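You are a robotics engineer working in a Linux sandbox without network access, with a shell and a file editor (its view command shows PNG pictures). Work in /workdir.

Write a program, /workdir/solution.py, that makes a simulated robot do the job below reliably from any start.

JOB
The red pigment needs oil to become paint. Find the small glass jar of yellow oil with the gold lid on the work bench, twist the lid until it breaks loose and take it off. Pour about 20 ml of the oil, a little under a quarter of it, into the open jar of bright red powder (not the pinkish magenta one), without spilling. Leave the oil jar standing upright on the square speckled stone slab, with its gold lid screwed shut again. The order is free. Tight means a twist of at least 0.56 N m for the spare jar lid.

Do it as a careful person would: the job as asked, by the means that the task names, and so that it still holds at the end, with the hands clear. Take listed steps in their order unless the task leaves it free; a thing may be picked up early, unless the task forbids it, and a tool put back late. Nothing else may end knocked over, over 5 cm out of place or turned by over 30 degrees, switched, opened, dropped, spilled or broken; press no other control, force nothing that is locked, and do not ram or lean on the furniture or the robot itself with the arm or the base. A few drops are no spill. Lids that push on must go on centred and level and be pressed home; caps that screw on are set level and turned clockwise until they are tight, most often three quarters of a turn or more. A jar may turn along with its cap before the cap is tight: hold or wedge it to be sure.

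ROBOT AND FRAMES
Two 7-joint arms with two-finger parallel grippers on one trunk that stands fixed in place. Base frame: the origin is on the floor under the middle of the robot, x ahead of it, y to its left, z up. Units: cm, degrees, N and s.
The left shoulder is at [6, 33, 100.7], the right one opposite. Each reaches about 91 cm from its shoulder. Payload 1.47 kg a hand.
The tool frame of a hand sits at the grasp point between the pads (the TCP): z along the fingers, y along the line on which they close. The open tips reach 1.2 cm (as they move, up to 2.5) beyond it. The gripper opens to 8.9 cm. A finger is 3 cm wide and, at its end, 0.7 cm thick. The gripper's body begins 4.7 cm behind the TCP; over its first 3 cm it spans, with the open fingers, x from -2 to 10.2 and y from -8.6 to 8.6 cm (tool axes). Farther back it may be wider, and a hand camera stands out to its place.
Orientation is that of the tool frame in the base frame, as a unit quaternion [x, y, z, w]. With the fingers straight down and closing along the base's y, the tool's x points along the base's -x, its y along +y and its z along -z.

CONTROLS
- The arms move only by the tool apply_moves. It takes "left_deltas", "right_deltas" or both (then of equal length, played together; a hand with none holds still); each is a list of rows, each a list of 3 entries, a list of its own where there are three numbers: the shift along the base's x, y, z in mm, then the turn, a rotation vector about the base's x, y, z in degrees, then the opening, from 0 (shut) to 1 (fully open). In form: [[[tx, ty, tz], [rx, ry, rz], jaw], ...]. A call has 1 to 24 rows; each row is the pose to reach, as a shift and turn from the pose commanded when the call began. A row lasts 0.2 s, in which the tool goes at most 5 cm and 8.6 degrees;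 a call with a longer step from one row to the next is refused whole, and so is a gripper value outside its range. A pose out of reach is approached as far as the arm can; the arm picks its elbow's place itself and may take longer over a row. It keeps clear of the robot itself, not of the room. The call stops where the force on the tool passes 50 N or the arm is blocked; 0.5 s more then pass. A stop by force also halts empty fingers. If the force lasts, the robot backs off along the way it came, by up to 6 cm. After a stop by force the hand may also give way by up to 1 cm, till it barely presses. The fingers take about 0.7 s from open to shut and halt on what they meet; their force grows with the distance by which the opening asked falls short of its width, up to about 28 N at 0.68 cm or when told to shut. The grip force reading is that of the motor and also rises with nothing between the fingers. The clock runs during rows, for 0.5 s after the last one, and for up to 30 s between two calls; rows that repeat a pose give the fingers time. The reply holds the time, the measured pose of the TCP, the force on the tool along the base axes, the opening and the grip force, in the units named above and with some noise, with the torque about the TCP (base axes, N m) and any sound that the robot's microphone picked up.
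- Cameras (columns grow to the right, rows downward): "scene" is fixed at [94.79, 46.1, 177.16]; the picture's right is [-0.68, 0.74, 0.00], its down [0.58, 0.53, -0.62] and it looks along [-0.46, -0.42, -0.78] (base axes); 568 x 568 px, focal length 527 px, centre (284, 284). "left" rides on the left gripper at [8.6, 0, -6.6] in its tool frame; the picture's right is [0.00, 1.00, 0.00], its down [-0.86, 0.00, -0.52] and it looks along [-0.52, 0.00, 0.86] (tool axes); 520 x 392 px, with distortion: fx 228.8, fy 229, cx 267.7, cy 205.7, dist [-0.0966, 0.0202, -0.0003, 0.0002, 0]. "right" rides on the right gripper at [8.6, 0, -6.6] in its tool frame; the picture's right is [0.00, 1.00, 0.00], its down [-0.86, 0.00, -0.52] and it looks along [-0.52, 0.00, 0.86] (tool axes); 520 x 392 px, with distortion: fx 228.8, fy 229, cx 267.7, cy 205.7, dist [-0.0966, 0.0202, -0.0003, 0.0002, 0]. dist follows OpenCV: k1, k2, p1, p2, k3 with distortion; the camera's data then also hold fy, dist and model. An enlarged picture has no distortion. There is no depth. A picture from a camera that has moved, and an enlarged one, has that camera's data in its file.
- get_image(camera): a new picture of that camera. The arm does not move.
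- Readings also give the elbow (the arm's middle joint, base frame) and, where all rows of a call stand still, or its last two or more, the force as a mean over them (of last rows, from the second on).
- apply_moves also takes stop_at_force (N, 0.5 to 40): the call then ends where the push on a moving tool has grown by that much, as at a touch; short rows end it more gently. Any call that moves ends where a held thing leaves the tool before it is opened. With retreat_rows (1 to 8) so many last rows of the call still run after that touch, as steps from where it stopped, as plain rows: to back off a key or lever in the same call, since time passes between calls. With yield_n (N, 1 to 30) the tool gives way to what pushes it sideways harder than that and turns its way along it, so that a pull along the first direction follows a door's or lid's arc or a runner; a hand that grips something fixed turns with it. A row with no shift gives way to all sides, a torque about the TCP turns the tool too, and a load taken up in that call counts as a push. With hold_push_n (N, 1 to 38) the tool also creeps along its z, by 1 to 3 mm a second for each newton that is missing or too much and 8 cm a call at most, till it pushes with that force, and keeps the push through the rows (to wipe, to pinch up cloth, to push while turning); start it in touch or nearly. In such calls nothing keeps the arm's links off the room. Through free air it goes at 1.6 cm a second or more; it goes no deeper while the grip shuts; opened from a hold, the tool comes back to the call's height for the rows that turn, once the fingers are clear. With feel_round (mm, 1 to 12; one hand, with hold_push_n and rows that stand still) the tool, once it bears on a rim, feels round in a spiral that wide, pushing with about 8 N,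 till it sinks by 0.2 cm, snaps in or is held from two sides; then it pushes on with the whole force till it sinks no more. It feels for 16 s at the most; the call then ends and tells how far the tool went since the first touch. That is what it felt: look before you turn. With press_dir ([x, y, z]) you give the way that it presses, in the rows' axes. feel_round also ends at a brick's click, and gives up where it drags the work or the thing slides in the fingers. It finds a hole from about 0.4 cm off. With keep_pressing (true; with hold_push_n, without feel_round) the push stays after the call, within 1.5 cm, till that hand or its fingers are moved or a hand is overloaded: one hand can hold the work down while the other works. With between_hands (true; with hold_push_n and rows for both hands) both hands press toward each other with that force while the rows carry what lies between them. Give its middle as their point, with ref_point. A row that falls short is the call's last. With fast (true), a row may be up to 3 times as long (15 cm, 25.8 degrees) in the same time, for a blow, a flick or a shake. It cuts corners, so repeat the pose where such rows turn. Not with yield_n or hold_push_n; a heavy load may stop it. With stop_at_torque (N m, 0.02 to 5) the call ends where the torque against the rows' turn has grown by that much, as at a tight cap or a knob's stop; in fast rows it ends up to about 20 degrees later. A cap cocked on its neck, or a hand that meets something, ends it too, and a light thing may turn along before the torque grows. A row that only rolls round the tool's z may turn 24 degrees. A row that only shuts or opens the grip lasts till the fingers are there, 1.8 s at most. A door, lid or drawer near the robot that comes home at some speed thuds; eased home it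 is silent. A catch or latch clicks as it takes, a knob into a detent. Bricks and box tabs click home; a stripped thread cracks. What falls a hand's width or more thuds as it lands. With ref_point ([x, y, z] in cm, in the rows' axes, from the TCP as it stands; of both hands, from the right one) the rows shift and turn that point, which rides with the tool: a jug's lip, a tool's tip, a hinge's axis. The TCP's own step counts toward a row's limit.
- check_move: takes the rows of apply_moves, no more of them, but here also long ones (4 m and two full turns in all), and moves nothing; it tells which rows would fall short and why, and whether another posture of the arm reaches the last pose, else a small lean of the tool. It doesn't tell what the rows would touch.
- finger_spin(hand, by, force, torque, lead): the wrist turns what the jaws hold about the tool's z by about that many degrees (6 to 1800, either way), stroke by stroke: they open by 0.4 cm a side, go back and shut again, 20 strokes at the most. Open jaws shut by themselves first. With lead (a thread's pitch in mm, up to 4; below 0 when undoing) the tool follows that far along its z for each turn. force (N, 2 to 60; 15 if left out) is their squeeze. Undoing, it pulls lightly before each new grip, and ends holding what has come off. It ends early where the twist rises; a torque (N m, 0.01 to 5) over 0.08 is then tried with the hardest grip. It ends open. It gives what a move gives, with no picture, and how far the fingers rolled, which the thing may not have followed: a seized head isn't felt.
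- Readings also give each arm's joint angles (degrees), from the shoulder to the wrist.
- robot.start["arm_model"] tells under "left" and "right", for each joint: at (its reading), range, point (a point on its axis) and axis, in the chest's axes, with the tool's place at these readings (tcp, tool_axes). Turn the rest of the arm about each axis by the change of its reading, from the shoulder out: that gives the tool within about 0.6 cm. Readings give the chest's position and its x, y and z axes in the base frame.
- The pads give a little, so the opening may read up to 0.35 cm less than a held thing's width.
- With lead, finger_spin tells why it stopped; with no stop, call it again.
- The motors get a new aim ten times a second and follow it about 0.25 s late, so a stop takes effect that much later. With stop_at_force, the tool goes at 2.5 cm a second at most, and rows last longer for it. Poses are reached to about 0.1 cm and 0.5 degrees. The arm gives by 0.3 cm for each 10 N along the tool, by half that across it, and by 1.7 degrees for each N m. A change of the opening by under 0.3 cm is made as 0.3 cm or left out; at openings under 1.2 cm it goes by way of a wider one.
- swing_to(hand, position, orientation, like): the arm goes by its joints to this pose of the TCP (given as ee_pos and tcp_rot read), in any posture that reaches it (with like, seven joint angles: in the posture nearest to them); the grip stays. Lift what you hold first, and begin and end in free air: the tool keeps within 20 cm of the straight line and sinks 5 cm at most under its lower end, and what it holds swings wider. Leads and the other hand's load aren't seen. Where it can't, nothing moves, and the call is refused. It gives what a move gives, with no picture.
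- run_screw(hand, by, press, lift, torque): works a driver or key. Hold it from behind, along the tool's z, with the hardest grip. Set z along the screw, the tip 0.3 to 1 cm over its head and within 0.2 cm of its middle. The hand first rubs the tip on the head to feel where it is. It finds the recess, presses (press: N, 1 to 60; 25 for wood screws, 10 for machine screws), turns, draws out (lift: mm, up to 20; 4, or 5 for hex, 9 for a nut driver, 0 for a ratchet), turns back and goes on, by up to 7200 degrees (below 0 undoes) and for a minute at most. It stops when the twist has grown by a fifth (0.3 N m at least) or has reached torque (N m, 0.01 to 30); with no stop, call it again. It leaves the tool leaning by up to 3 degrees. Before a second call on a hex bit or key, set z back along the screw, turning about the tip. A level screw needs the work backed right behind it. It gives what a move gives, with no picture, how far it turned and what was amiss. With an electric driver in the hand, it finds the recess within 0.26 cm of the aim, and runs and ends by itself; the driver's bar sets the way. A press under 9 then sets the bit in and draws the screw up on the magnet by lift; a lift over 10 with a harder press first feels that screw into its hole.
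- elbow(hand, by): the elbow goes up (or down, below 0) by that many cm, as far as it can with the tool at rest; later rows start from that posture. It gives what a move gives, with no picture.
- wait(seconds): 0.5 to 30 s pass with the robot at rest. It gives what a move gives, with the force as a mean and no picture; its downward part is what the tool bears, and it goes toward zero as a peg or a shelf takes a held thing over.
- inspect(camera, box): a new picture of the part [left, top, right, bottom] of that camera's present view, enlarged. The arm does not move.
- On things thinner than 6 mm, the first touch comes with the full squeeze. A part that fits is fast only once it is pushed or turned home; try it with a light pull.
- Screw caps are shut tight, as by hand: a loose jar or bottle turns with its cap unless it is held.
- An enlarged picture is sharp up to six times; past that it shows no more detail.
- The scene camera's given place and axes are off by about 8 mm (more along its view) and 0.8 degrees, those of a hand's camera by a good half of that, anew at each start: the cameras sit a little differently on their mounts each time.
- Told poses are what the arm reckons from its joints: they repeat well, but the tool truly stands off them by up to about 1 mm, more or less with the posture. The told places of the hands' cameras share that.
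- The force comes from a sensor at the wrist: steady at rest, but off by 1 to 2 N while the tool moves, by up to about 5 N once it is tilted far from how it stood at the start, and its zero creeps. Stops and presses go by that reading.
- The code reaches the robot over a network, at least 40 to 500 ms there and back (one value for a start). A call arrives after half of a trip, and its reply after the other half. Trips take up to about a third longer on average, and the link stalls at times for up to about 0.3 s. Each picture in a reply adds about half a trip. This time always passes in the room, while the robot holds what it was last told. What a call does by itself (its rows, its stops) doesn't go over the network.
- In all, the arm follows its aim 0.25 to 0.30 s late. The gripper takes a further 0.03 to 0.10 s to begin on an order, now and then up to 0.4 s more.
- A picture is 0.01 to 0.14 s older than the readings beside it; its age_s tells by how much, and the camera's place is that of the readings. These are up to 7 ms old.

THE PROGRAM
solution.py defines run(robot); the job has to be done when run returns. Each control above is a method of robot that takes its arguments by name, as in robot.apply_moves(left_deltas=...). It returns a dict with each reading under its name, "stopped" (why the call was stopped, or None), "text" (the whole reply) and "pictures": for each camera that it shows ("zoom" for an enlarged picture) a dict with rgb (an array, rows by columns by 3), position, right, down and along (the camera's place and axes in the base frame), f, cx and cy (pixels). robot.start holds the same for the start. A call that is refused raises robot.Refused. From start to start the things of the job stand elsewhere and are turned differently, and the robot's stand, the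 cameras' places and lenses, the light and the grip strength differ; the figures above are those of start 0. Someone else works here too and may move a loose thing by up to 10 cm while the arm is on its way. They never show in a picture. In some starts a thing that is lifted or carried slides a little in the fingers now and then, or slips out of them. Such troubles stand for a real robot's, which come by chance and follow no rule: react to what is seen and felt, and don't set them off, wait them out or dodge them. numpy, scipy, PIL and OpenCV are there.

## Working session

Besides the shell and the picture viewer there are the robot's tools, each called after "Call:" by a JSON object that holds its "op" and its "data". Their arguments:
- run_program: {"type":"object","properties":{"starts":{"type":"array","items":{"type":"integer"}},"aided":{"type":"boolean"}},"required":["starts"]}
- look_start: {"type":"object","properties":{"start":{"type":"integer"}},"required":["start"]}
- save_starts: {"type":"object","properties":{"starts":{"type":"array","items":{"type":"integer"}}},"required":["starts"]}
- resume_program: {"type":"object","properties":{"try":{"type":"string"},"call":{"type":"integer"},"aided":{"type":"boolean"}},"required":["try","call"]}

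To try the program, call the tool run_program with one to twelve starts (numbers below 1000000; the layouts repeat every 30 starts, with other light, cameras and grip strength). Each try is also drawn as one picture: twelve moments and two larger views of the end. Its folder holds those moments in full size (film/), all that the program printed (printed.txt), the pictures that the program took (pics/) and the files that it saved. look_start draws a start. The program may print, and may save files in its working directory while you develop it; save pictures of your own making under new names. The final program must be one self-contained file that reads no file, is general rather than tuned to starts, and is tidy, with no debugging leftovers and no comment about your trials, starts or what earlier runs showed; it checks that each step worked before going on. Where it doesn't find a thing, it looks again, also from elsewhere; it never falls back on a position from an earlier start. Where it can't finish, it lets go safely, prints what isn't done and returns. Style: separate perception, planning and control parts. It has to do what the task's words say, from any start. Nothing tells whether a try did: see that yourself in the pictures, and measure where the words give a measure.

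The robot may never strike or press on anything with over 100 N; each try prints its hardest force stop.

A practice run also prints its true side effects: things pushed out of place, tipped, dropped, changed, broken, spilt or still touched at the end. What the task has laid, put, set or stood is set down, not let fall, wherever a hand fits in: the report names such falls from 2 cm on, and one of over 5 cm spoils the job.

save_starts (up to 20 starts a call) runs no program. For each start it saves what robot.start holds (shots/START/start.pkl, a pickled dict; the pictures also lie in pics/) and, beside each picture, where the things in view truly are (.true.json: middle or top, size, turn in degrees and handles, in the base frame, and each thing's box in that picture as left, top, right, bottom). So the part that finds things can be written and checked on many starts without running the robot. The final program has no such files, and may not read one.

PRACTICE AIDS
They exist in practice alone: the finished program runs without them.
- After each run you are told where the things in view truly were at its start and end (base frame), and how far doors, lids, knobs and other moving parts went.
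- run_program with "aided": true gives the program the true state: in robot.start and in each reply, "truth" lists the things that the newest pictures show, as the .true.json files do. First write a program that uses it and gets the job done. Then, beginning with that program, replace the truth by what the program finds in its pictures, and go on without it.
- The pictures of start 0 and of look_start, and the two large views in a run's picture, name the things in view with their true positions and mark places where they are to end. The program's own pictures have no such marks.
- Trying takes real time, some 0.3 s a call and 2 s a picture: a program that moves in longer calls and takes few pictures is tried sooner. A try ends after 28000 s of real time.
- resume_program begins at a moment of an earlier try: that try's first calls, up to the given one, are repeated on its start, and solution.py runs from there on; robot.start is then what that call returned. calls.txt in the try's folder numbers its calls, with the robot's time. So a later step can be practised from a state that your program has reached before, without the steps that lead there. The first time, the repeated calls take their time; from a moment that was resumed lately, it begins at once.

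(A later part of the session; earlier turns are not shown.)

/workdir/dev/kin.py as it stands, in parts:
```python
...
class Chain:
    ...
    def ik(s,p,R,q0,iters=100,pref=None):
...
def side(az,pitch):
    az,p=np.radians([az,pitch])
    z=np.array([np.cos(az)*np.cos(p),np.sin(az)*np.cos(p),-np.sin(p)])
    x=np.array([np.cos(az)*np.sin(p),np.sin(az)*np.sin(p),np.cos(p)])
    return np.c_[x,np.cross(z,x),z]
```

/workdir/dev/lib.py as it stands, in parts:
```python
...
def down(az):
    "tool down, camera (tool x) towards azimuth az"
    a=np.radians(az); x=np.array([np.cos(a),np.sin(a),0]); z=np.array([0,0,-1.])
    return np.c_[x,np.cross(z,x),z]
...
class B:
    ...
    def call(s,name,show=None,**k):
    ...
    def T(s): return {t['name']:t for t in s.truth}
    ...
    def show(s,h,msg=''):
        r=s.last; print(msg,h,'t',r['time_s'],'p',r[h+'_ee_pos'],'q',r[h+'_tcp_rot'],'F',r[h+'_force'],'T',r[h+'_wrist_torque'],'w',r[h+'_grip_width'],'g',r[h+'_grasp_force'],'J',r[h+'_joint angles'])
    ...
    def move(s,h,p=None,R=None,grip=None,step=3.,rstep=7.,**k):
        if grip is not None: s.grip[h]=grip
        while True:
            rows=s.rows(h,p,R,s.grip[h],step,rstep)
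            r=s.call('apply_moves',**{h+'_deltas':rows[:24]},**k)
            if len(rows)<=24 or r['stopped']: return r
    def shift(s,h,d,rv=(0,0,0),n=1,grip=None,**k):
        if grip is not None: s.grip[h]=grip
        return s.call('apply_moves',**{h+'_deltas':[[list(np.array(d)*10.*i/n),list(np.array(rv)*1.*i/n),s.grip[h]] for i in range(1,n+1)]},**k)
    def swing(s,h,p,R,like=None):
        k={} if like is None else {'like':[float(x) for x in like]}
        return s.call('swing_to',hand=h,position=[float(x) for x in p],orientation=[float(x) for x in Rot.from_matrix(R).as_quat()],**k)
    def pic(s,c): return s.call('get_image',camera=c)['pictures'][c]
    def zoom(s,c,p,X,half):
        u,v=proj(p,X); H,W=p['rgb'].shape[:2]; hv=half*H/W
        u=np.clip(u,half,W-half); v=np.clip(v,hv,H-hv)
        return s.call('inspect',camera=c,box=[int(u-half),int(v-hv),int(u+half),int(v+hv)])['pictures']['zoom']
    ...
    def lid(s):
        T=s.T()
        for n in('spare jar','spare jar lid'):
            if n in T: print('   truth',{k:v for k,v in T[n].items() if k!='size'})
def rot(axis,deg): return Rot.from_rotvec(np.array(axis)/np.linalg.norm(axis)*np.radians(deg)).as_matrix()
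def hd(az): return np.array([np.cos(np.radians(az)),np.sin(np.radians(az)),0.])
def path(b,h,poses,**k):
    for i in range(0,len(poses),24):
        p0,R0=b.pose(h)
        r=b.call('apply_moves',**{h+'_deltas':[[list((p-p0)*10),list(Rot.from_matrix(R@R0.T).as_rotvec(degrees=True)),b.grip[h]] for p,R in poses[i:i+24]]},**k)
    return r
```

View /workdir/dev/m0.png

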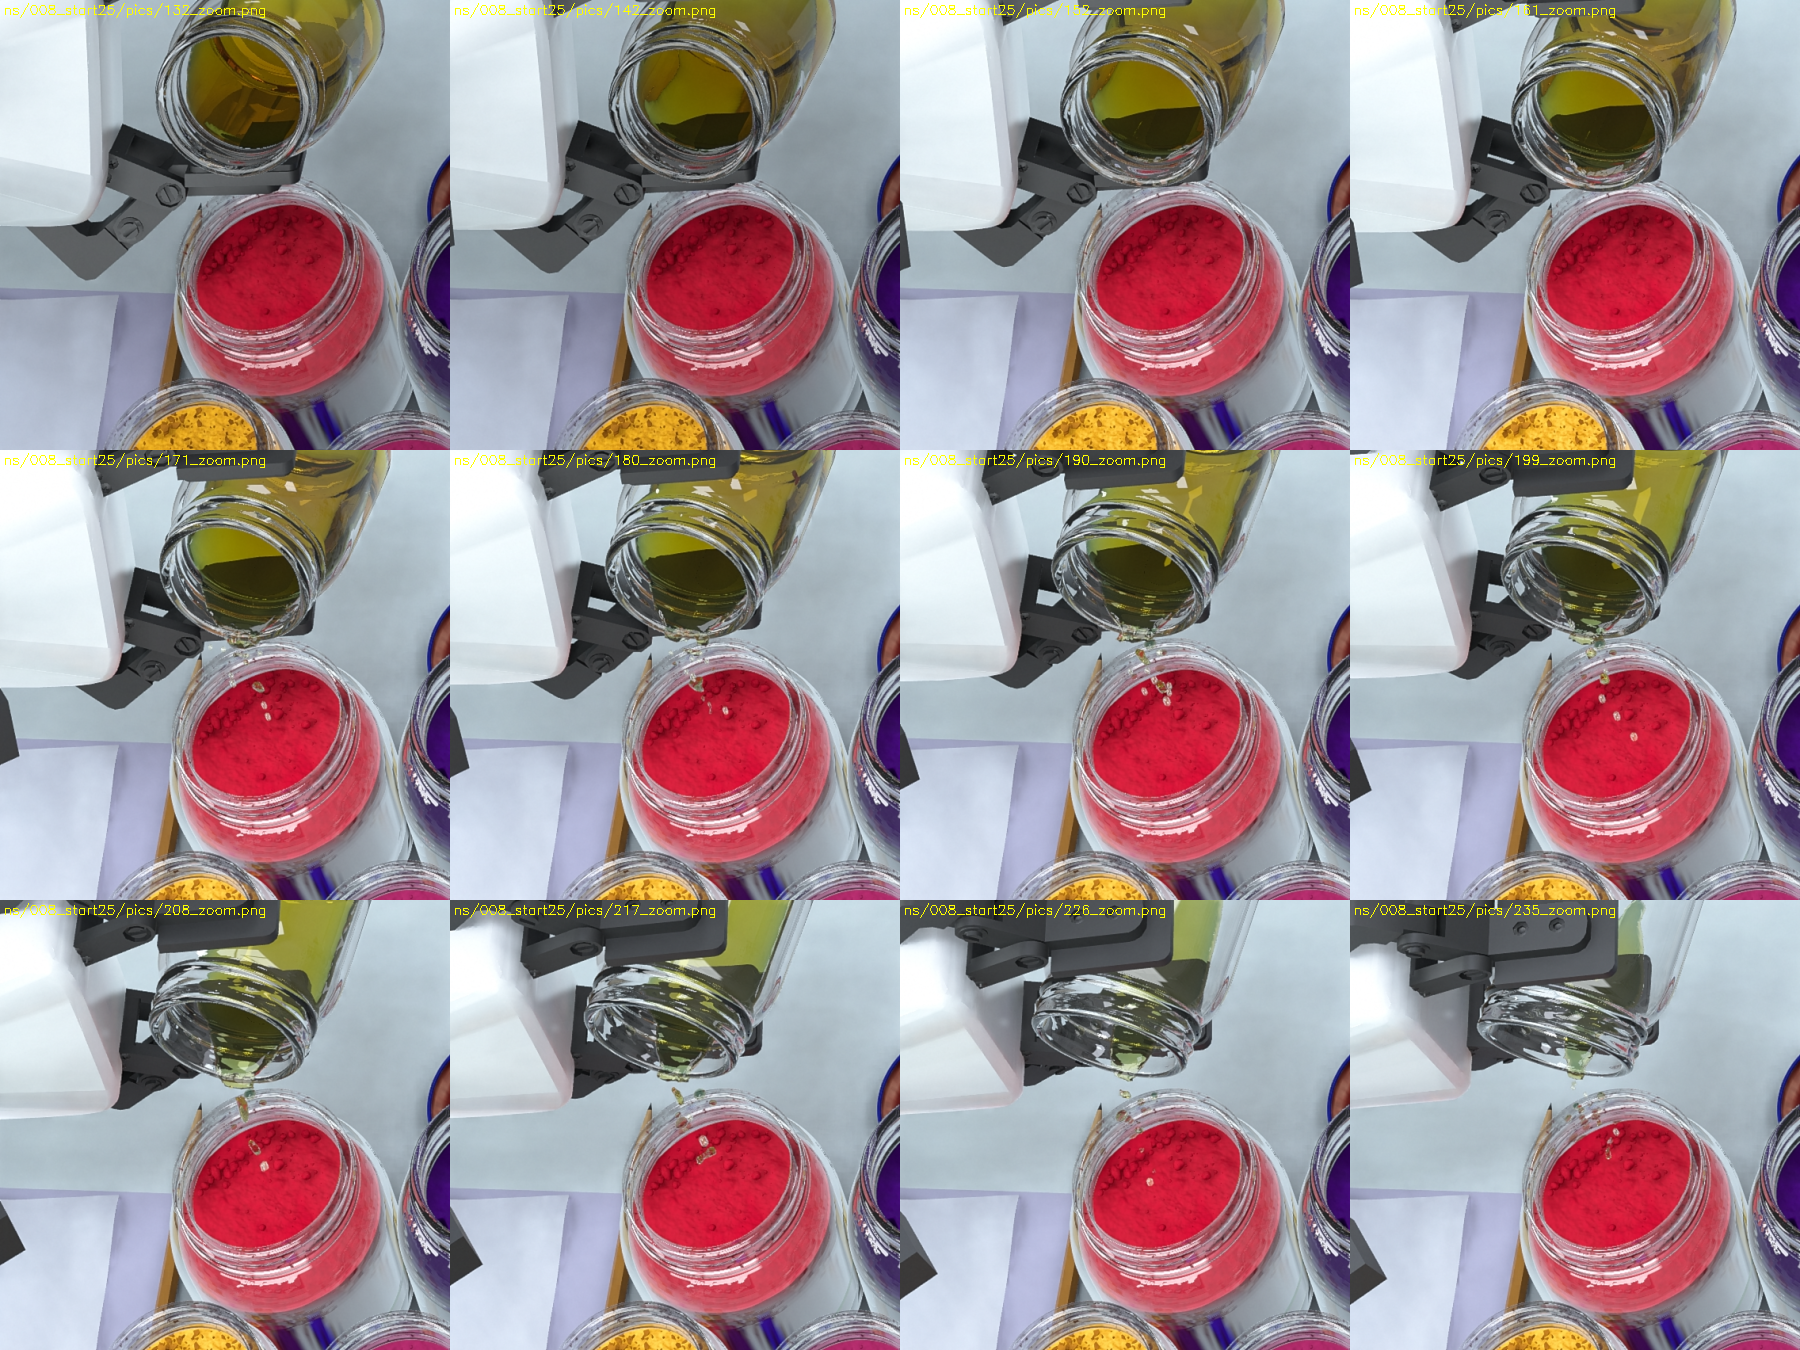

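View /workdir/dev/m1.png

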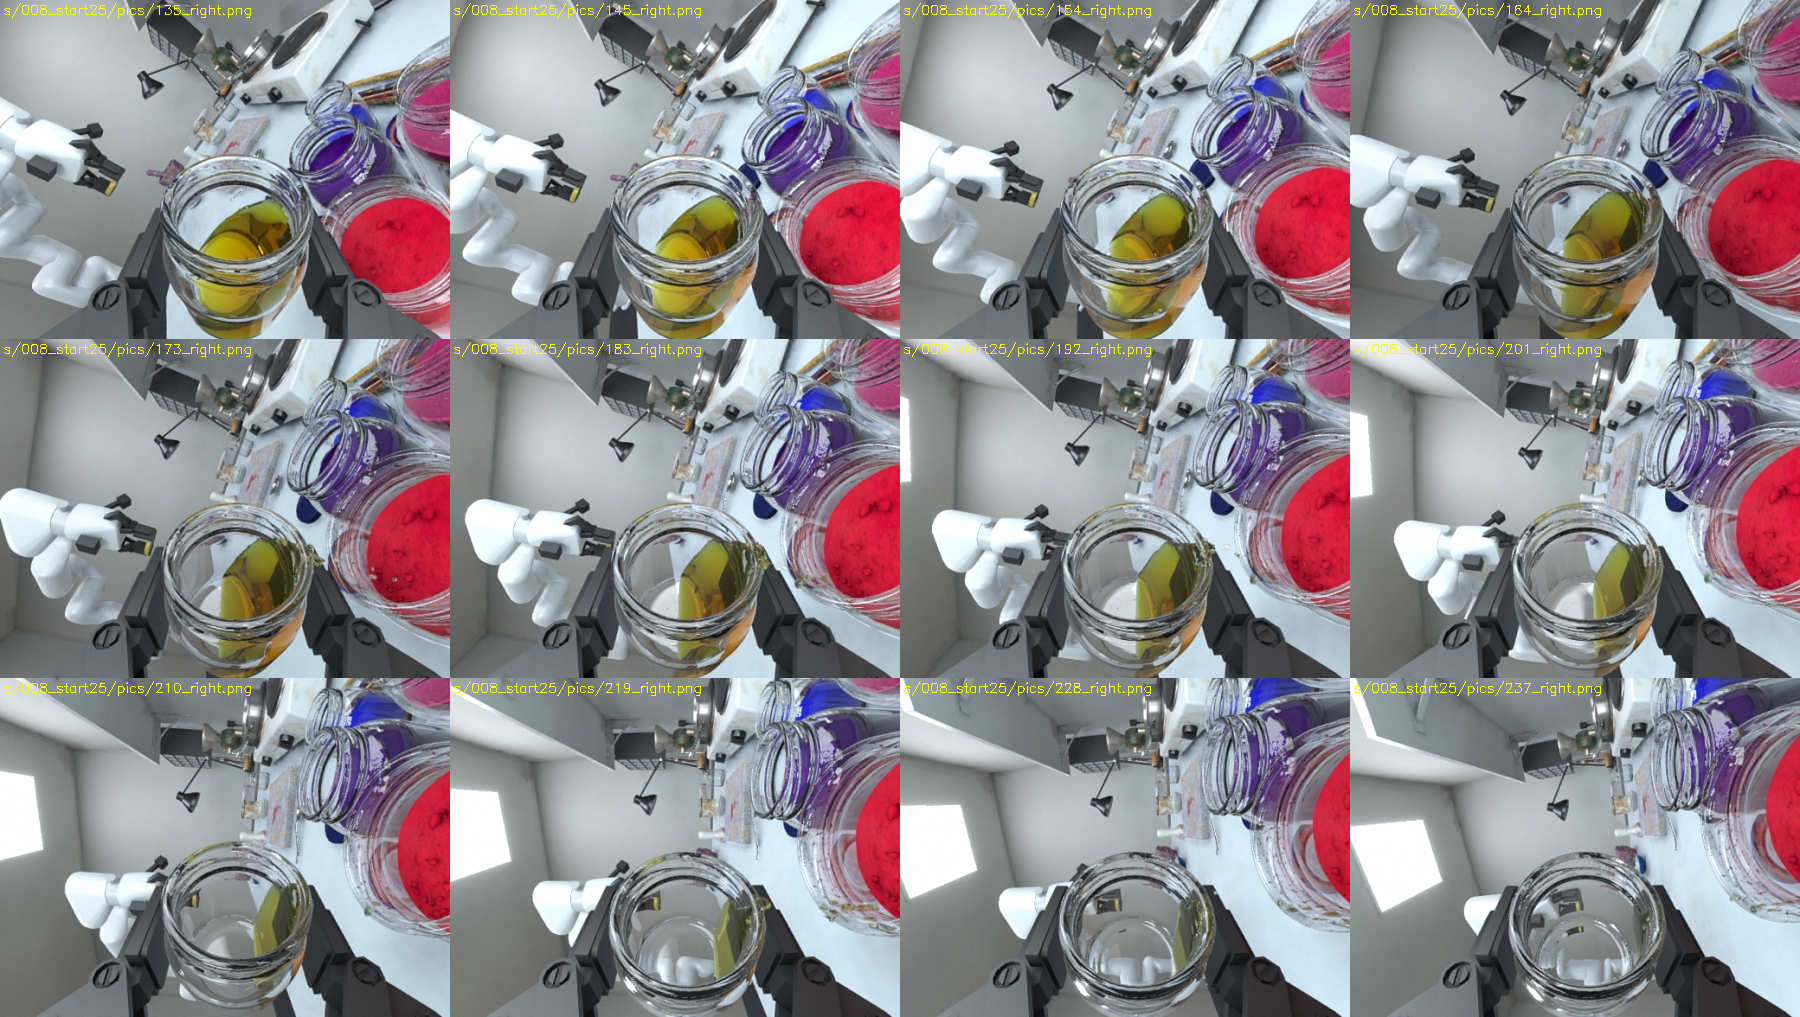

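View /workdir/dev/m2.png

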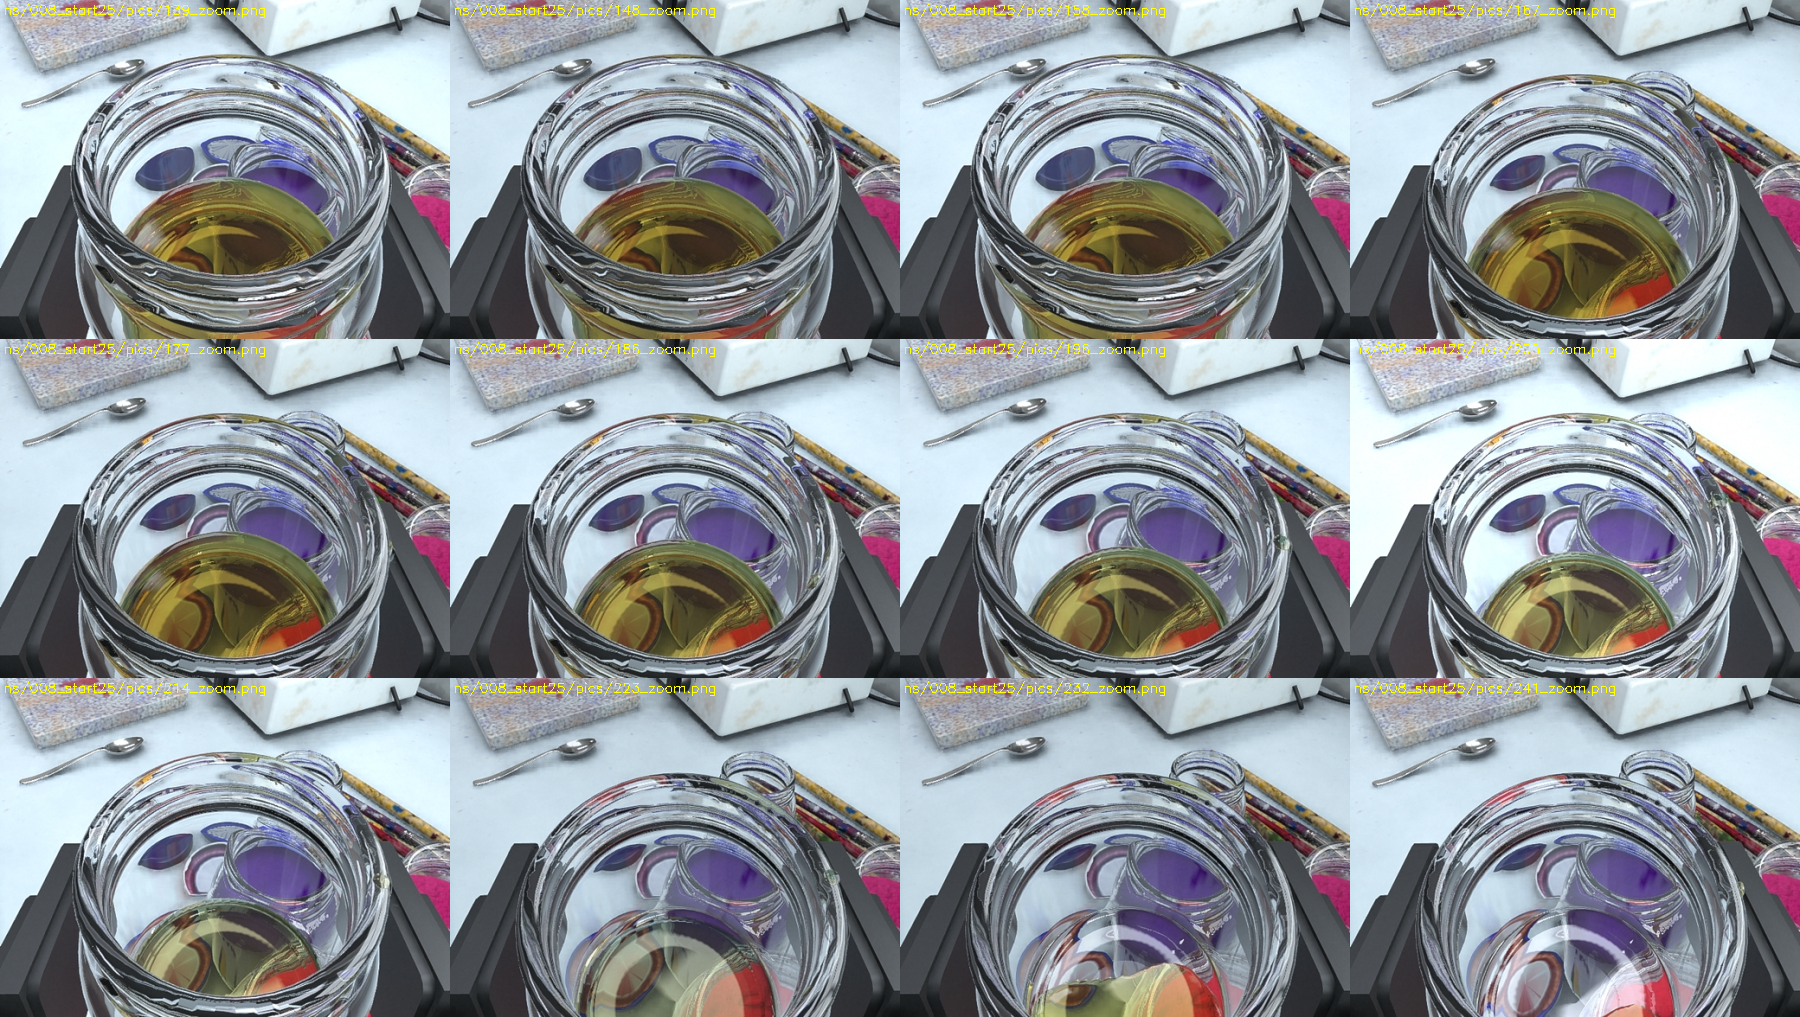

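```bash
cd /workdir; cat > solution.py <<'E'
import sys; sys.path.insert(0,'/workdir/dev')
from lib import *
def run(robot):
    b=B(robot); sc=b.pic('scene')
    J=np.array([53.3,1.2,90.3])
    def log(r,m): 
        t=b.T().get('spare jar lid',{}); j=b.T().get('spare jar',{})
        print(m,r['left_ee_pos'],r['left_force'],r['left_wrist_torque'],'R',r['right_ee_pos'],r['right_force'],r['right_wrist_torque'][2],t.get('centre'),t.get('yaw'),t.get('tilt'),j.get('centre'),j.get('yaw'))
    r=b.shift('right',[0,0,-0.32]); log(r,'jar down')
    b.move('left',[53.25,1.15,97.5],down(65+50))
    r=b.shift('left',[0,0,-2.5],n=20,stop_at_force=4); log(r,'touch')
    for k in range(10):
        r=b.shift('left',[0,0,-0.035],[0,0,-10],n=2,stop_at_torque=0.5); log(r,k)
        if r['stopped']: break
    for k in range(2):
        b.shift('left',[0,0,0],grip=0.82)
        b.move('left',[53.25,1.15,95.95],down(65+40))
        r=b.shift('left',[0,0,0],grip=0); log(r,'regrip')
        for k in range(30):
            r=b.shift('left',[0,0,-0.007],[0,0,-2],n=1); log(r,k)
            if r['left_wrist_torque'][2]>1.1: break
        break
    b.zoom('scene',sc,J+[0,0,4],50); b.lid()
E
```

```text
(no output)
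```

Call:
{"op": "resume_program", "data": {"try": "007_start25", "call": 95, "aided": true}}

```text
start 25: the program ran to its end; ended at 167 s after 48 calls; force stops 0; side effects: spare jar is still touched; spare jar/cap is still touched; picture: runs/009_start25/film.png
truly, at the start (base frame, cm): spare jar middle [53.3, 1.2, 90.3], turned -10.0 degrees; red pigment jar middle [73.2, -28.3, 91.7], turned -90.0 degrees; granite grinding slab middle [74.2, 23.6, 87.0], turned 97.0 degrees; spare jar lid middle [53.3, 1.2, 94.3], turned -10.0 degrees
truly, at the end (base frame, cm): spare jar middle [53.3, 1.1, 90.3], turned -11.0 degrees; red pigment jar middle [73.2, -28.3, 91.7], turned -90.0 degrees; granite grinding slab middle [74.2, 23.6, 87.0], turned 97.0 degrees; spare jar lid middle [53.3, 1.1, 94.4], turned -16.0 degrees; pigment spoon middle [70.0, 7.5, 86.7], turned 5.0 degrees; navy jar lid middle [73.4, -6.9, 86.5], turned -90.0 degrees; red-stained jar lid middle [69.7, -18.8, 86.5], turned 90.0 degrees; violet-stained jar lid middle [77.1, -13.2, 86.5], turned 90.0 degrees; blue-stained jar lid middle [80.5, -7.6, 86.5], turned 90.0 degrees; violet pigment jar middle [77.0, -20.8, 91.7], turned -90.0 degrees; blue pigment jar middle [84.2, -12.8, 90.3], turned -90.0 degrees; typed paper slip middle [83.0, -19.1, 86.0], its own corners [[83.4, -17.4, 86.0], [82.1, -20.5, 86.0], [82.6, -20.7, 86.0], [83.9, -17.6, 86.0]], 100% lying open; right hot plate heat dial middle [89.9, 12.5, 90.3], turned to 210.0 degrees (shut 210.0, open 0.0); weighing dish middle [50.0, 39.0, 87.5], turned -90.0 degrees; magenta-stained jar lid middle [87.0, -19.9, 86.5], turned 90.0 degrees; pencil middle [72.1, -34.2, 86.3], turned 157.0 degrees
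truly, parts that move: right hot plate heat dial turns from 210 (shut) to 0 (open) degrees: 210 at the start, 210 to 210 on the way, 210 at the end
03, 0.09, 0.05] R [53.0, 0.42, 90.68] [-0.9, -0.5, -1.0] -0.05 [53.3, 1.1, 94.5] 12.0 0 [53.3, 1.1, 90.3] -11.0
16 [53.31, 1.17, 95.85] [1.0, 0.7, 3.7] [0.06, 0.04, 0.05] R [53.0, 0.42, 90.68] [-1.2, -0.6, -0.5] -0.05 [53.3, 1.1, 94.5] 10.0 0 [53.3, 1.1, 90.3] -11.0
17 [53.31, 1.17, 95.85] [1.2, 0.3, 3.5] [0.07, 0.06, 0.06] R [53.0, 0.42, 90.67] [-1.3, -0.6, 0.2] -0.08 [53.3, 1.1, 94.5] 8.0 0 [53.3, 1.1, 90.3] -11.0
18 [53.31, 1.17, 95.84] [1.1, 0.1, 3.4] [0.05, 0.07, 0.06] R [53.0, 0.42, 90.67] [-1.0, -0.4, -0.5] -0.08 [53.3, 1.1, 94.5] 6.0 0 [53.3, 1.1, 90.3] -11.0
19 [53.31, 1.17, 95.83] [0.6, 0.2, 3.4] [0.03, -0.01, 0.05] R [53.0, 0.43, 90.67] [-0.9, -0.4, -0.5] -0.04 [53.3, 1.1, 94.5] 4.0 0 [53.3, 1.1, 90.3] -11.0
20 [53.31, 1.17, 95.83] [1.3, 0.6, 3.3] [-0.01, 0.08, 0.06] R [53.0, 0.43, 90.67] [-1.0, -0.5, -0.3] -0.06 [53.3, 1.1, 94.4] 2.0 0 [53.3, 1.1, 90.3] -11.0
21 [53.31, 1.17, 95.82] [1.2, 0.6, 3.2] [0.03, 0.04, 0.06] R [53.0, 0.42, 90.67] [-1.1, -0.4, -0.3] -0.05 [53.3, 1.1, 94.4] 0.0 0 [53.3, 1.1, 90.3] -11.0
22 [53.3, 1.17, 95.81] [1.2, 0.8, 3.4] [0.03, 0.0, 0.05] R [53.0, 0.42, 90.68] [-0.9, -0.5, -0.5] -0.04 [53.3, 1.1, 94.4] -2.0 0 [53.3, 1.1, 90.3] -11.0
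23 [53.3, 1.17, 95.8] [0.5, 1.0, 4.9] [0.08, 0.04, 0.05] R [53.0, 0.42, 90.67] [-0.9, -0.6, -0.9] -0.06 [53.3, 1.1, 94.4] -4.0 0 [53.3, 1.1, 90.3] -11.0
24 [53.3, 1.17, 95.8] [1.0, 0.6, 3.5] [0.06, 0.02, 0.08] R [53.0, 0.42, 90.67] [-1.2, -0.9, -0.8] -0.07 [53.3, 1.1, 94.4] -6.0 0 [53.3, 1.1, 90.3] -11.0
25 [53.3, 1.17, 95.77] [0.9, 1.1, 5.0] [0.03, 0.09, 0.12] R [53.0, 0.42, 90.67] [-1.0, -0.6, -0.4] -0.09 [53.3, 1.1, 94.4] -8.0 0 [53.3, 1.1, 90.3] -11.0
26 [53.3, 1.17, 95.77] [0.5, 1.0, 5.1] [0.01, 0.03, 0.16] R [53.0, 0.42, 90.67] [-1.0, -0.7, -0.4] -0.1 [53.3, 1.1, 94.4] -10.0 0 [53.3, 1.1, 90.3] -11.0
27 [53.3, 1.17, 95.76] [1.1, 0.7, 4.8] [0.06, 0.15, 0.22] R [53.0, 0.42, 90.67] [-1.0, -0.6, -0.5] -0.17 [53.3, 1.1, 94.4] -12.0 0 [53.3, 1.1, 90.3] -11.0
28 [53.3, 1.17, 95.75] [0.7, 0.7, 4.8] [0.06, 0.07, 0.25] R [53.0, 0.42, 90.67] [-0.9, -0.4, -0.6] -0.19 [53.3, 1.1, 94.4] -14.0 0 [53.3, 1.1, 90.3] -11.0
29 [53.31, 1.17, 95.75] [0.9, 0.7, 5.1] [0.07, 0.09, 0.3] R [53.0, 0.42, 90.67] [-1.0, -0.4, -0.5] -0.26 [53.3, 1.1, 94.4] -16.0 0 [53.3, 1.1, 90.3] -11.0
   truth {'name': 'spare jar', 'centre': [53.3, 1.1, 90.3], 'yaw': -11.0, 'tilt': 0, 'foot_top_z': [86.0, 94.6]}
   truth {'name': 'spare jar lid', 'centre': [53.3, 1.1, 94.4], 'yaw': -16.0, 'tilt': 0, 'foot_top_z': [93.9, 94.9]}
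```

```bash
cd /workdir; grep -v "get_image" runs/009_start25/printed.txt | cut -c1-230 | head -24; tail -3 runs/009_start25/calls.txt; cat > solution.py <<'E'
import sys; sys.path.insert(0,'/workdir/dev')
from lib import *
def run(robot):
    b=B(robot)
    def log(r,m): 
        t=b.T().get('spare jar lid',{}); j=b.T().get('spare jar',{})
        print(m,r['left_ee_pos'],r['left_force'],r['left_wrist_torque'],'R',r['right_ee_pos'],r['right_force'],r['right_wrist_torque'][2],t.get('centre'),t.get('yaw'),t.get('tilt'),j.get('centre'),j.get('yaw'))
    for k in range(18):
        r=b.shift('left',[0,0,-0.005],[0,0,-2],n=1); log(r,k)
        if r['left_wrist_torque'][2]>1.3: break
    r=b.call('wait',seconds=3); log(r,'wait')
E
```

```text
jar down [53.24, 1.13, 100.89] [0.4, 0.0, 0.1] [0.0, 0.07, -0.01] R [53.01, 0.44, 90.7] [-0.5, 0.3, -1.5] -0.03 [53.3, 1.2, 99.5] 84.0 0 [53.3, 1.2, 90.3] -10.0
  STOP apply_moves stopped in row 12 (left hand): the force on the tool changed by as much as was asked; the commanded pose now lies on the row's line, as far along as the tool got
   apply_moves ["stopped in row 12 (left hand): the force on the tool changed by as much as was asked; the commanded pose now lies on the row's line, as far along as the tool got"]
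touch [53.26, 1.09, 96.45] [-0.8, -0.5, 0.5] [0.08, -0.08, -0.01] R [52.96, 0.45, 90.67] [-1.0, -0.2, 0.6] 0.07 [53.2, 1.1, 95.0] 143.0 0 [53.3, 1.2, 90.3] -10.0
0 [53.26, 1.11, 96.48] [0.8, 0.4, 0.1] [-0.02, 0.02, 0.01] R [53.01, 0.44, 90.67] [-0.8, 0.0, -0.1] 0.01 [53.2, 1.1, 95.0] 134.0 0 [53.3, 1.1, 90.3] -11.0
1 [53.22, 1.12, 96.35] [0.3, 0.0, 0.4] [-0.01, 0.06, 0.01] R [53.01, 0.44, 90.67] [-0.7, 0.0, -0.2] 0.03 [53.2, 1.1, 94.9] 123.0 0 [53.3, 1.1, 90.3] -10.0
2 [53.23, 1.14, 96.38] [0.3, -0.1, 0.4] [0.03, 0.05, -0.01] R [53.01, 0.44, 90.67] [-0.5, -0.1, -0.2] 0.03 [53.2, 1.1, 95.0] 114.0 0 [53.3, 1.1, 90.3] -10.0
3 [53.24, 1.08, 96.27] [0.3, 0.2, 0.4] [0.0, 0.03, 0.0] R [53.01, 0.44, 90.67] [-0.4, 0.0, -0.2] 0.03 [53.2, 1.1, 94.8] 103.0 0 [53.3, 1.1, 90.3] -11.0
4 [53.25, 1.12, 96.27] [0.2, 0.0, 0.5] [0.01, 0.04, 0.0] R [53.01, 0.44, 90.67] [-0.6, 0.0, -0.3] 0.01 [53.3, 1.1, 94.8] 94.0 0 [53.3, 1.1, 90.3] -10.0
5 [53.24, 1.12, 96.27] [0.3, -0.3, 0.4] [0.05, 0.06, 0.0] R [53.02, 0.44, 90.67] [-0.4, 0.0, -0.3] 0.02 [53.3, 1.1, 94.8] 84.0 0 [53.3, 1.1, 90.3] -10.0
6 [53.23, 1.13, 96.17] [0.5, 0.6, 0.3] [-0.01, 0.04, 0.01] R [53.02, 0.42, 90.68] [-0.5, -0.3, 0.1] 0.0 [53.3, 1.1, 94.7] 73.0 0 [53.3, 1.1, 90.3] -11.0
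7 [53.23, 1.15, 96.2] [0.5, -0.2, 0.5] [0.09, 0.08, -0.01] R [53.02, 0.43, 90.67] [-0.2, -0.3, -0.1] 0.01 [53.3, 1.1, 94.8] 63.0 0 [53.3, 1.1, 90.3] -11.0
8 [53.26, 1.17, 96.07] [0.1, 0.5, 0.6] [0.09, 0.03, 0.04] R [53.03, 0.42, 90.68] [-0.3, -0.3, -0.2] -0.09 [53.3, 1.1, 94.6] 54.0 0 [53.3, 1.1, 90.3] -11.0
9 [53.24, 1.17, 96.04] [0.6, 0.7, -1.0] [0.04, 0.06, 0.06] R [53.01, 0.41, 90.68] [-0.5, -0.6, -0.3] -0.1 [53.3, 1.1, 94.6] 44.0 0 [53.3, 1.1, 90.3] -11.0
regrip [53.34, 1.17, 95.96] [1.1, 1.9, 2.8] [0.09, 0.05, -0.04] R [53.0, 0.44, 90.68] [-1.1, -0.4, 0.0] 0.01 [53.3, 1.1, 94.6] 44.0 0 [53.3, 1.1, 90.3] -11.0
0 [53.32, 1.15, 95.96] [1.7, 0.9, 2.9] [0.05, 0.08, 0.05] R [52.99, 0.42, 90.68] [-1.3, -0.3, -0.1] -0.07 [53.3, 1.1, 94.6] 42.0 0 [53.3, 1.1, 90.3] -11.0
1 [53.34, 1.17, 95.95] [1.1, 0.3, 3.0] [0.07, 0.04, 0.05] R [53.0, 0.43, 90.68] [-1.4, -0.4, 0.1] -0.06 [53.3, 1.1, 94.6] 40.0 0 [53.3, 1.1, 90.3] -11.0
2 [53.34, 1.17, 95.94] [1.6, 0.3, 3.1] [0.07, 0.08, 0.06] R [53.0, 0.43, 90.68] [-1.2, -0.2, -0.3] -0.07 [53.3, 1.1, 94.6] 38.0 0 [53.3, 1.1, 90.3] -11.0
3 [53.34, 1.16, 95.93] [1.3, 1.7, 3.4] [0.01, 0.05, 0.05] R [53.0, 0.43, 90.68] [-1.2, -0.2, -0.2] -0.07 [53.3, 1.1, 94.6] 36.0 0 [53.3, 1.1, 90.3] -11.0
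4 [53.34, 1.17, 95.92] [1.0, 0.8, 3.4] [0.03, 0.07, 0.05] R [53.0, 0.43, 90.67] [-1.3, -0.4, -0.5] -0.08 [53.3, 1.1, 94.6] 34.0 0 [53.3, 1.1, 90.3] -11.0
5 [53.34, 1.16, 95.92] [1.5, 0.6, 3.4] [0.03, 0.09, 0.05] R [53.0, 0.43, 90.67] [-1.2, -0.3, -0.4] -0.05 [53.3, 1.1, 94.5] 32.0 0 [53.3, 1.1, 90.3] -11.0
6 [53.33, 1.16, 95.91] [1.2, 1.0, 3.1] [0.01, 0.01, 0.06] R [53.0, 0.43, 90.68] [-1.3, -0.3, -0.4] -0.08 [53.3, 1.1, 94.5] 30.0 0 [53.3, 1.1, 90.3] -11.0
7 [53.33, 1.16, 95.91] [1.6, 0.9, 3.2] [0.05, 0.07, 0.06] R [53.0, 0.43, 90.68] [-1.2, -0.5, -0.4] -0.04 [53.3, 1.1, 94.5] 28.0 0 [53.3, 1.1, 90.3] -11.0
8 [53.31, 1.16, 95.9] [1.2, 1.1, 3.3] [0.0, 0.0, 0.06] R [53.0, 0.43, 90.68] [-1.2, -0.5, -0.2] -0.05 [53.3, 1.1, 94.5] 26.0 0 [53.3, 1.1, 90.3] -11.0
141 165.1 s apply_moves
142 166.2 s apply_moves
143 166.5 s inspect
```

Call:
{"op": "resume_program", "data": {"try": "009_start25", "call": 143, "aided": true}}

```text
start 25: the program ran to its end; ended at 190 s after 19 calls; force stops 0; side effects: spare jar is still touched; spare jar/cap is still touched; picture: runs/010_start25/film.png
truly, at the start (base frame, cm): spare jar middle [53.3, 1.2, 90.3], turned -10.0 degrees; red pigment jar middle [73.2, -28.3, 91.7], turned -90.0 degrees; granite grinding slab middle [74.2, 23.6, 87.0], turned 97.0 degrees; spare jar lid middle [53.3, 1.2, 94.3], turned -10.0 degrees
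truly, at the end (base frame, cm): spare jar middle [53.4, 1.1, 90.3], turned -14.0 degrees; red pigment jar middle [73.2, -28.3, 91.7], turned -90.0 degrees; granite grinding slab middle [74.2, 23.6, 87.0], turned 97.0 degrees; spare jar lid middle [53.4, 1.1, 94.3], turned -37.0 degrees; pigment spoon middle [70.0, 7.5, 86.7], turned 5.0 degrees; navy jar lid middle [73.4, -6.9, 86.5], turned -90.0 degrees; red-stained jar lid middle [69.7, -18.8, 86.5], turned 90.0 degrees; violet-stained jar lid middle [77.1, -13.2, 86.5], turned 90.0 degrees; blue-stained jar lid middle [80.5, -7.6, 86.5], turned 90.0 degrees; violet pigment jar middle [77.0, -20.8, 91.7], turned -90.0 degrees; blue pigment jar middle [84.2, -12.8, 90.3], turned -90.0 degrees; typed paper slip middle [83.0, -19.1, 86.0], its own corners [[83.4, -17.4, 86.0], [82.1, -20.5, 86.0], [82.6, -20.7, 86.0], [83.9, -17.6, 86.0]], 100% lying open; right hot plate heat dial middle [89.9, 12.5, 90.3], turned to 210.0 degrees (shut 210.0, open 0.0); weighing dish middle [50.0, 39.0, 87.5], turned -90.0 degrees; magenta-stained jar lid middle [87.0, -19.9, 86.5], turned 90.0 degrees; pencil middle [72.1, -34.2, 86.3], turned 157.0 degrees
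truly, parts that move: right hot plate heat dial turns from 210 (shut) to 0 (open) degrees: 210 at the start, 210 to 210 on the way, 210 at the end
11.0
3 [53.33, 1.16, 95.73] [0.8, 0.1, 4.7] [0.01, 0.04, 0.48] R [53.01, 0.42, 90.65] [-1.4, -0.8, -0.8] -0.41 [53.3, 1.1, 94.4] -23.0 0 [53.3, 1.1, 90.3] -11.0
4 [53.33, 1.16, 95.73] [0.7, 0.3, 5.2] [0.16, 0.15, 0.51] R [53.01, 0.42, 90.65] [-1.0, -0.4, -0.3] -0.56 [53.3, 1.1, 94.4] -25.0 0 [53.3, 1.1, 90.3] -11.0
5 [53.33, 1.16, 95.72] [0.1, 0.3, 4.8] [0.02, 0.0, 0.56] R [53.01, 0.42, 90.65] [-1.4, -0.7, -0.5] -0.49 [53.3, 1.1, 94.4] -27.0 0 [53.3, 1.1, 90.3] -11.0
6 [53.31, 1.18, 95.69] [-0.2, 0.7, 5.7] [0.11, 0.04, 0.53] R [53.01, 0.42, 90.65] [-0.4, -0.3, -0.8] -0.52 [53.3, 1.1, 94.4] -28.0 0 [53.3, 1.1, 90.3] -11.0
7 [53.27, 1.17, 95.68] [0.1, 0.3, 5.3] [0.08, 0.1, 0.48] R [53.01, 0.42, 90.65] [-0.7, -0.6, -0.7] -0.52 [53.3, 1.1, 94.4] -28.0 0 [53.3, 1.1, 90.3] -11.0
8 [53.22, 1.1, 95.68] [-0.3, 0.3, 5.4] [0.2, 0.16, 0.48] R [53.02, 0.42, 90.65] [0.2, -0.3, -1.4] -0.53 [53.3, 1.1, 94.4] -28.0 0 [53.3, 1.1, 90.3] -11.0
9 [53.22, 1.11, 95.68] [0.7, 0.0, 5.1] [0.18, 0.15, 0.6] R [53.01, 0.42, 90.66] [-0.7, -0.3, -0.5] -0.56 [53.3, 1.1, 94.3] -29.0 0 [53.3, 1.1, 90.3] -12.0
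10 [53.22, 1.11, 95.67] [0.0, 0.3, 5.1] [0.19, 0.08, 0.6] R [53.01, 0.42, 90.65] [-0.5, -0.3, -0.5] -0.54 [53.3, 1.1, 94.3] -31.0 0 [53.3, 1.1, 90.3] -12.0
11 [53.22, 1.12, 95.66] [0.6, 0.7, 4.8] [-0.02, 0.01, 0.61] R [53.01, 0.42, 90.66] [-0.6, -0.6, -1.2] -0.6 [53.3, 1.1, 94.3] -33.0 0 [53.3, 1.1, 90.3] -12.0
12 [53.22, 1.11, 95.66] [0.5, 0.2, 5.3] [0.16, 0.08, 0.68] R [53.02, 0.41, 90.66] [-0.8, -0.4, 0.3] -0.63 [53.3, 1.1, 94.3] -35.0 0 [53.3, 1.1, 90.3] -12.0
13 [53.15, 1.1, 95.62] [-1.8, 0.8, 5.6] [0.24, 0.13, 0.71] R [53.04, 0.42, 90.66] [0.4, -0.3, -0.9] -0.73 [53.3, 1.1, 94.3] -35.0 0 [53.3, 1.1, 90.3] -12.0
14 [53.2, 1.13, 95.61] [-1.5, 1.3, 5.8] [0.09, 0.11, 0.85] R [53.05, 0.41, 90.66] [0.3, -0.1, -0.3] -0.94 [53.4, 1.1, 94.3] -35.0 0 [53.4, 1.1, 90.3] -12.0
15 [53.21, 1.13, 95.6] [-0.6, -1.1, 5.0] [0.11, 0.05, 1.08] R [53.05, 0.44, 90.67] [0.9, 0.3, -0.6] -1.04 [53.4, 1.1, 94.3] -36.0 0 [53.4, 1.1, 90.3] -13.0
16 [53.29, 1.14, 95.57] [0.7, -0.9, 4.9] [0.04, 0.07, 1.19] R [53.07, 0.43, 90.68] [1.0, 0.7, 0.6] -1.19 [53.4, 1.1, 94.3] -37.0 0 [53.4, 1.1, 90.3] -14.0
17 [53.29, 1.12, 95.55] [-0.5, -0.1, 4.9] [-0.09, 0.08, 1.27] R [53.09, 0.43, 90.67] [1.9, 0.7, 0.2] -1.29 [53.4, 1.1, 94.3] -37.0 0 [53.4, 1.1, 90.3] -14.0
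wait [53.28, 1.13, 95.55] [-0.2, -0.1, 4.6] [-0.13, 0.05, 1.2] R [53.08, 0.43, 90.67] [1.3, 0.1, 0.9] -1.21 [53.4, 1.1, 94.3] -37.0 0 [53.4, 1.1, 90.3] -14.0
```

```bash
cd /workdir; cat > dev/aided.py <<'E'
from lib import *
SH={'left':np.array([6,33.]),'right':np.array([6,-33.])}
def azim(v): return np.degrees(np.arctan2(v[1],v[0]))
def segd(p,a,b):
    t=np.clip((p-a)@(b-a)/max((b-a)@(b-a),1e-9),0,1); return np.linalg.norm(a+t*(b-a)-p)
class A(B):
    def __init__(s,robot):
        super().__init__(robot); s.known={t['name']:t for t in s.truth}; s.ch={h:Chain(robot.start,h) for h in SH}; s.rel={}; s.n=0; s.saved=[]
    def call(s,name,**k):
        r=getattr(s.r,name)(**k); s.n+=1
        if 'left_ee_pos' in r: s.last=r
        if r.get('stopped'): print('  STOP',s.n,name,r['stopped'][:110])
        std=('time_s','left_','right_','chest','stopped in','taken')
        ex=[l for l in r['text'].split('\n') if not l.startswith(std) and 'joints allow' not in l and 'times; it has' not in l]
        if ex: print('  ',s.n,name,ex)
        for t in r.get('truth') or []:
            o=s.known.get(t['name'])
            if o and t['name'] not in('spare jar','spare jar lid') and np.linalg.norm(np.array(o['centre'])-t['centre'])>.25: print('  MOVED',s.n,s.last['time_s'],t['name'],o['centre'],t['centre'])
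            s.known[t['name']]=t
        if 'left_ee_pos' in r:
          for h,(n,ref,t0) in list(s.rel.items()):
            p,R=s.pose(h); v=R.T@(np.array(s.known[n]['centre'])-p)
            if np.linalg.norm(v-ref)>0.2:
                print('  SLIDE call',s.n,'t',r['time_s'],'held since',t0,h,n,'by',v-ref,'tilt',s.known[n]['tilt'],'w',r[h+'_grip_width'],'z',s.known[n]['foot_top_z']); s.rel[h]=(n,v,t0)
        for c,p in r.get('pictures',{}).items():
            s.saved.append(dict(pic=p,cam=k.get('camera'),tag=getattr(s,'tag',''),known=dict(s.known),last={a:b for a,b in s.last.items() if a not in('pictures','truth','text')}))
        return r
    def hold(s,h,n):
        p,R=s.pose(h); s.rel[h]=(n,R.T@(np.array(s.known[n]['centre'])-p),s.last['time_s'])
    def xy(s,n): return np.array(s.known[n]['centre'][:2])
    def snap(s,c,tag): s.tag=tag; return s.pic(c)
def job(robot):
    b=A(robot)
    try: steps(b)
    finally: pickle.dump(dict(start={k:v for k,v in robot.start.items()},shots=b.saved),open('shots.pkl','wb'))
def carry(b,h,goal,zgoal):
    for k in range(3):
        J=b.xy('spare jar'); a0=azim(J-SH[h]); R=side(a0,75); p=np.r_[J,112]
        if k==0:
            q,e=b.ch[h].ik(p,R,[a0*(1 if h=='right' else -1),15,0,80,0,60,0]); b.swing(h,p,R,q)
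        else: b.move(h,p,R)
        b.snap(h,'top')
        if np.linalg.norm(J-b.xy('spare jar'))<.2: break
        print('  jar was moved',J,b.xy('spare jar'))
    z0=b.known['spare jar']['foot_top_z'][0]
    b.move(h,np.r_[J,z0+13]-hd(a0)*1.5,R); b.snap(h,'near')
    b.move(h,np.r_[J,z0+6.1],R,step=1.5); b.shift(h,[0,0,0],grip=0); b.show(h,'grip'); b.hold(h,'spare jar'); b.snap(h,'held')
    up=max(z0,zgoal)+1.8+6.1
    b.move(h,np.r_[J,up],R,step=1)
    red=b.xy('red pigment jar'); way=[goal]
    if segd(red,J,goal)<13:
        c=[np.array([x,y]) for x in range(34,62,2) for y in range(-40,15,2)]
        way=[max(c,key=lambda w:min(13,segd(red,J,w),segd(red,w,goal))*10-np.linalg.norm(w-J)-np.linalg.norm(w-goal)),goal]
    for w in way: b.move(h,np.r_[w,up],side(azim(w-SH[h]),75),step=2.5)
    b.snap(h,'carried')
    b.shift(h,[0,0,zgoal+6.1-up-0.5],n=12,stop_at_force=3); b.show(h,'down'); b.rel.pop(h)
    b.shift(h,[0,0,0],grip=1); b.shift(h,[0,0,16],n=6); b.snap(h,'placed'); print(b.known['spare jar'])
def steps(b):
    J=b.xy('spare jar'); red=b.xy('red pigment jar')
    c=[(np.array([x,y]),az) for x in range(42,53,2) for y in range(-6,8,2) for az in (50,55,60,65,70)]
    W,az=max(c,key=lambda c:min(17,segd(red,c[0],c[0]-hd(c[1])[:2]*35))*10-np.linalg.norm(c[0]-[46,0])-.2*abs(c[1]-62))
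    print('W',W,az,'jar',J,'red',red)
    h='right' if J[1]<-3 else 'left'
    b.move('left' if h=='right' else 'right',[36,28,122] if h=='right' else [34,-30,122])
    carry(b,h,W*1.,86)
    if h=='left': b.move('left',[42,24,116])
    J=b.xy('spare jar'); R=side(az,8); d=hd(az); g=np.r_[J,90.7]-d*0.8
    p=g-d*12+[0,0,14]
    q,e=b.ch['right'].ik(p,R,[15,0,0,150,118,62,-150]); b.swing('right',p,R,q); b.show('right','pre')
    pr=b.snap('right','far'); b.zoom('right',pr,np.r_[J,91],50)
    b.move('right',g-d*12,R); pr=b.snap('right','low'); b.zoom('right',pr,np.r_[J,91],75)
    J=b.xy('spare jar'); g=np.r_[J,90.7]-d*0.8
    b.move('right',g,R,step=1.5); b.shift('right',[0,0,0],grip=0); b.snap('right','gripped'); b.show('right','grip')
    J=b.xy('spare jar'); p=np.r_[J,108]
    q,e=b.ch['left'].ik(p,down(az),[30,15,0,75,0,88,100]); b.swing('left',p,down(az),q); b.snap('left','overlid')
    b.move('left',np.r_[J,99],down(az),grip=.85); b.snap('left','overlid2')
    b.move('left',np.r_[J,96],down(az-50),step=1); b.shift('left',[0,0,0],grip=0)
    r=b.shift('left',[0,0,.38],[0,0,104],n=20); b.show('left','turned'); print(b.known['spare jar lid'])
    r=b.shift('left',[0,0,1.5],n=10,stop_at_force=4); b.hold('left','spare jar lid')
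    b.move('left',np.r_[J,100],down(az)); b.snap('left','lidheld'); b.snap('right','lidover')
    b.move('left',np.r_[J+d[:2]*5,106],down(az)); b.move('left',np.r_[J+[-2,18],106],down(az))
    b.snap('right','open'); b.call('inspect',camera='right',box=[150,150,390,331])
    b.hold('right','spare jar')
    p0,R0=b.pose('right'); u=hd(az-90); J3=np.array(b.known['spare jar']['centre'])
    lip=R0.T@(J3+[0,0,4.3]+u*2.6-p0)
    def pose(t,up=0):
        Rr=rot(d,t)@R0
        return np.r_[b.xy('red pigment jar'),97.5]-u*0.7+[0,0,4.2+up+max(0,(66-t))*0.12]-Rr@lip,Rr
    b.move('right',p0+[0,0,18],step=2.5); b.snap('right','lifted'); b.move('right',*pose(0,4),step=2.5); b.snap('right','pre0')
    path(b,'right',[pose(a,4+a/15) for a in np.linspace(0,45,9)[1:]]); b.snap('right','pre45'); b.show('right','45')
    path(b,'right',[pose(a,(72-a)/27*7) for a in np.linspace(45,72,15)[1:]]); b.show('right','72')
    b.call('wait',seconds=6); b.snap('right','pouring')
    path(b,'right',[pose(a,(72-a)/18) for a in np.linspace(72,0,14)[1:]]); b.snap('right','after')
    b.move('right',p0+[0,0,18],R0,step=2.5); b.move('right',p0+[0,0,2.5],R0,step=2.5); b.snap('right','back')
    b.shift('right',[0,0,-2.6],n=13,stop_at_force=3); b.show('right','set'); b.rel.pop('right')
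    b.shift('right',[0,0,0],grip=.9); print(b.known['spare jar']); b.move('right',p0,R0); b.shift('right',[0,0,0],grip=0)
    b.snap('right','reseated'); b.call('inspect',camera='right',box=[150,150,390,331])
    J=b.xy('spare jar'); pl,Rl=b.pose('left'); off=Rl.T@(np.array(b.known['spare jar lid']['centre'])-pl); print('lid off',off,b.known['spare jar lid'])
    Rl=down(az+50); b.move('left',np.r_[J+d[:2]*5,106],down(az)); b.move('left',np.r_[J,100],down(az)); b.snap('left','lidback'); b.snap('right','lidback')
    b.move('left',np.r_[J,96.3]-Rl@off,Rl)
    b.shift('left',[0,0,-2.2],n=15,stop_at_force=4); b.show('left','touch'); b.rel.pop('left'); print(b.known['spare jar lid'])
    for k in range(4):
        r=b.shift('left',[0,0,-.37],[0,0,-100],n=24,stop_at_torque=0.75,hold_push_n=5); b.show('left','screw'); print(b.known['spare jar lid'])
        b.shift('left',[0,0,0],grip=.82)
        if r['stopped']: break
        b.move('left',np.r_[J,95.9],down(az+50)); b.shift('left',[0,0,0],grip=0)
    b.move('left',np.r_[J,99],down(az),grip=1); b.move('left',np.r_[J,112],down(az))
    b.shift('right',[0,0,0],grip=1); b.shift('right',-d*10+[0,0,1],n=5); b.shift('right',[-3,-8,18],n=6)
    carry(b,'left',b.xy('granite grinding slab'),88)
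E
cat > solution.py <<'E'
import sys; sys.path.insert(0,'/workdir/dev')
from aided import job
def run(robot): job(robot)
E
```

```text
(no output)
```

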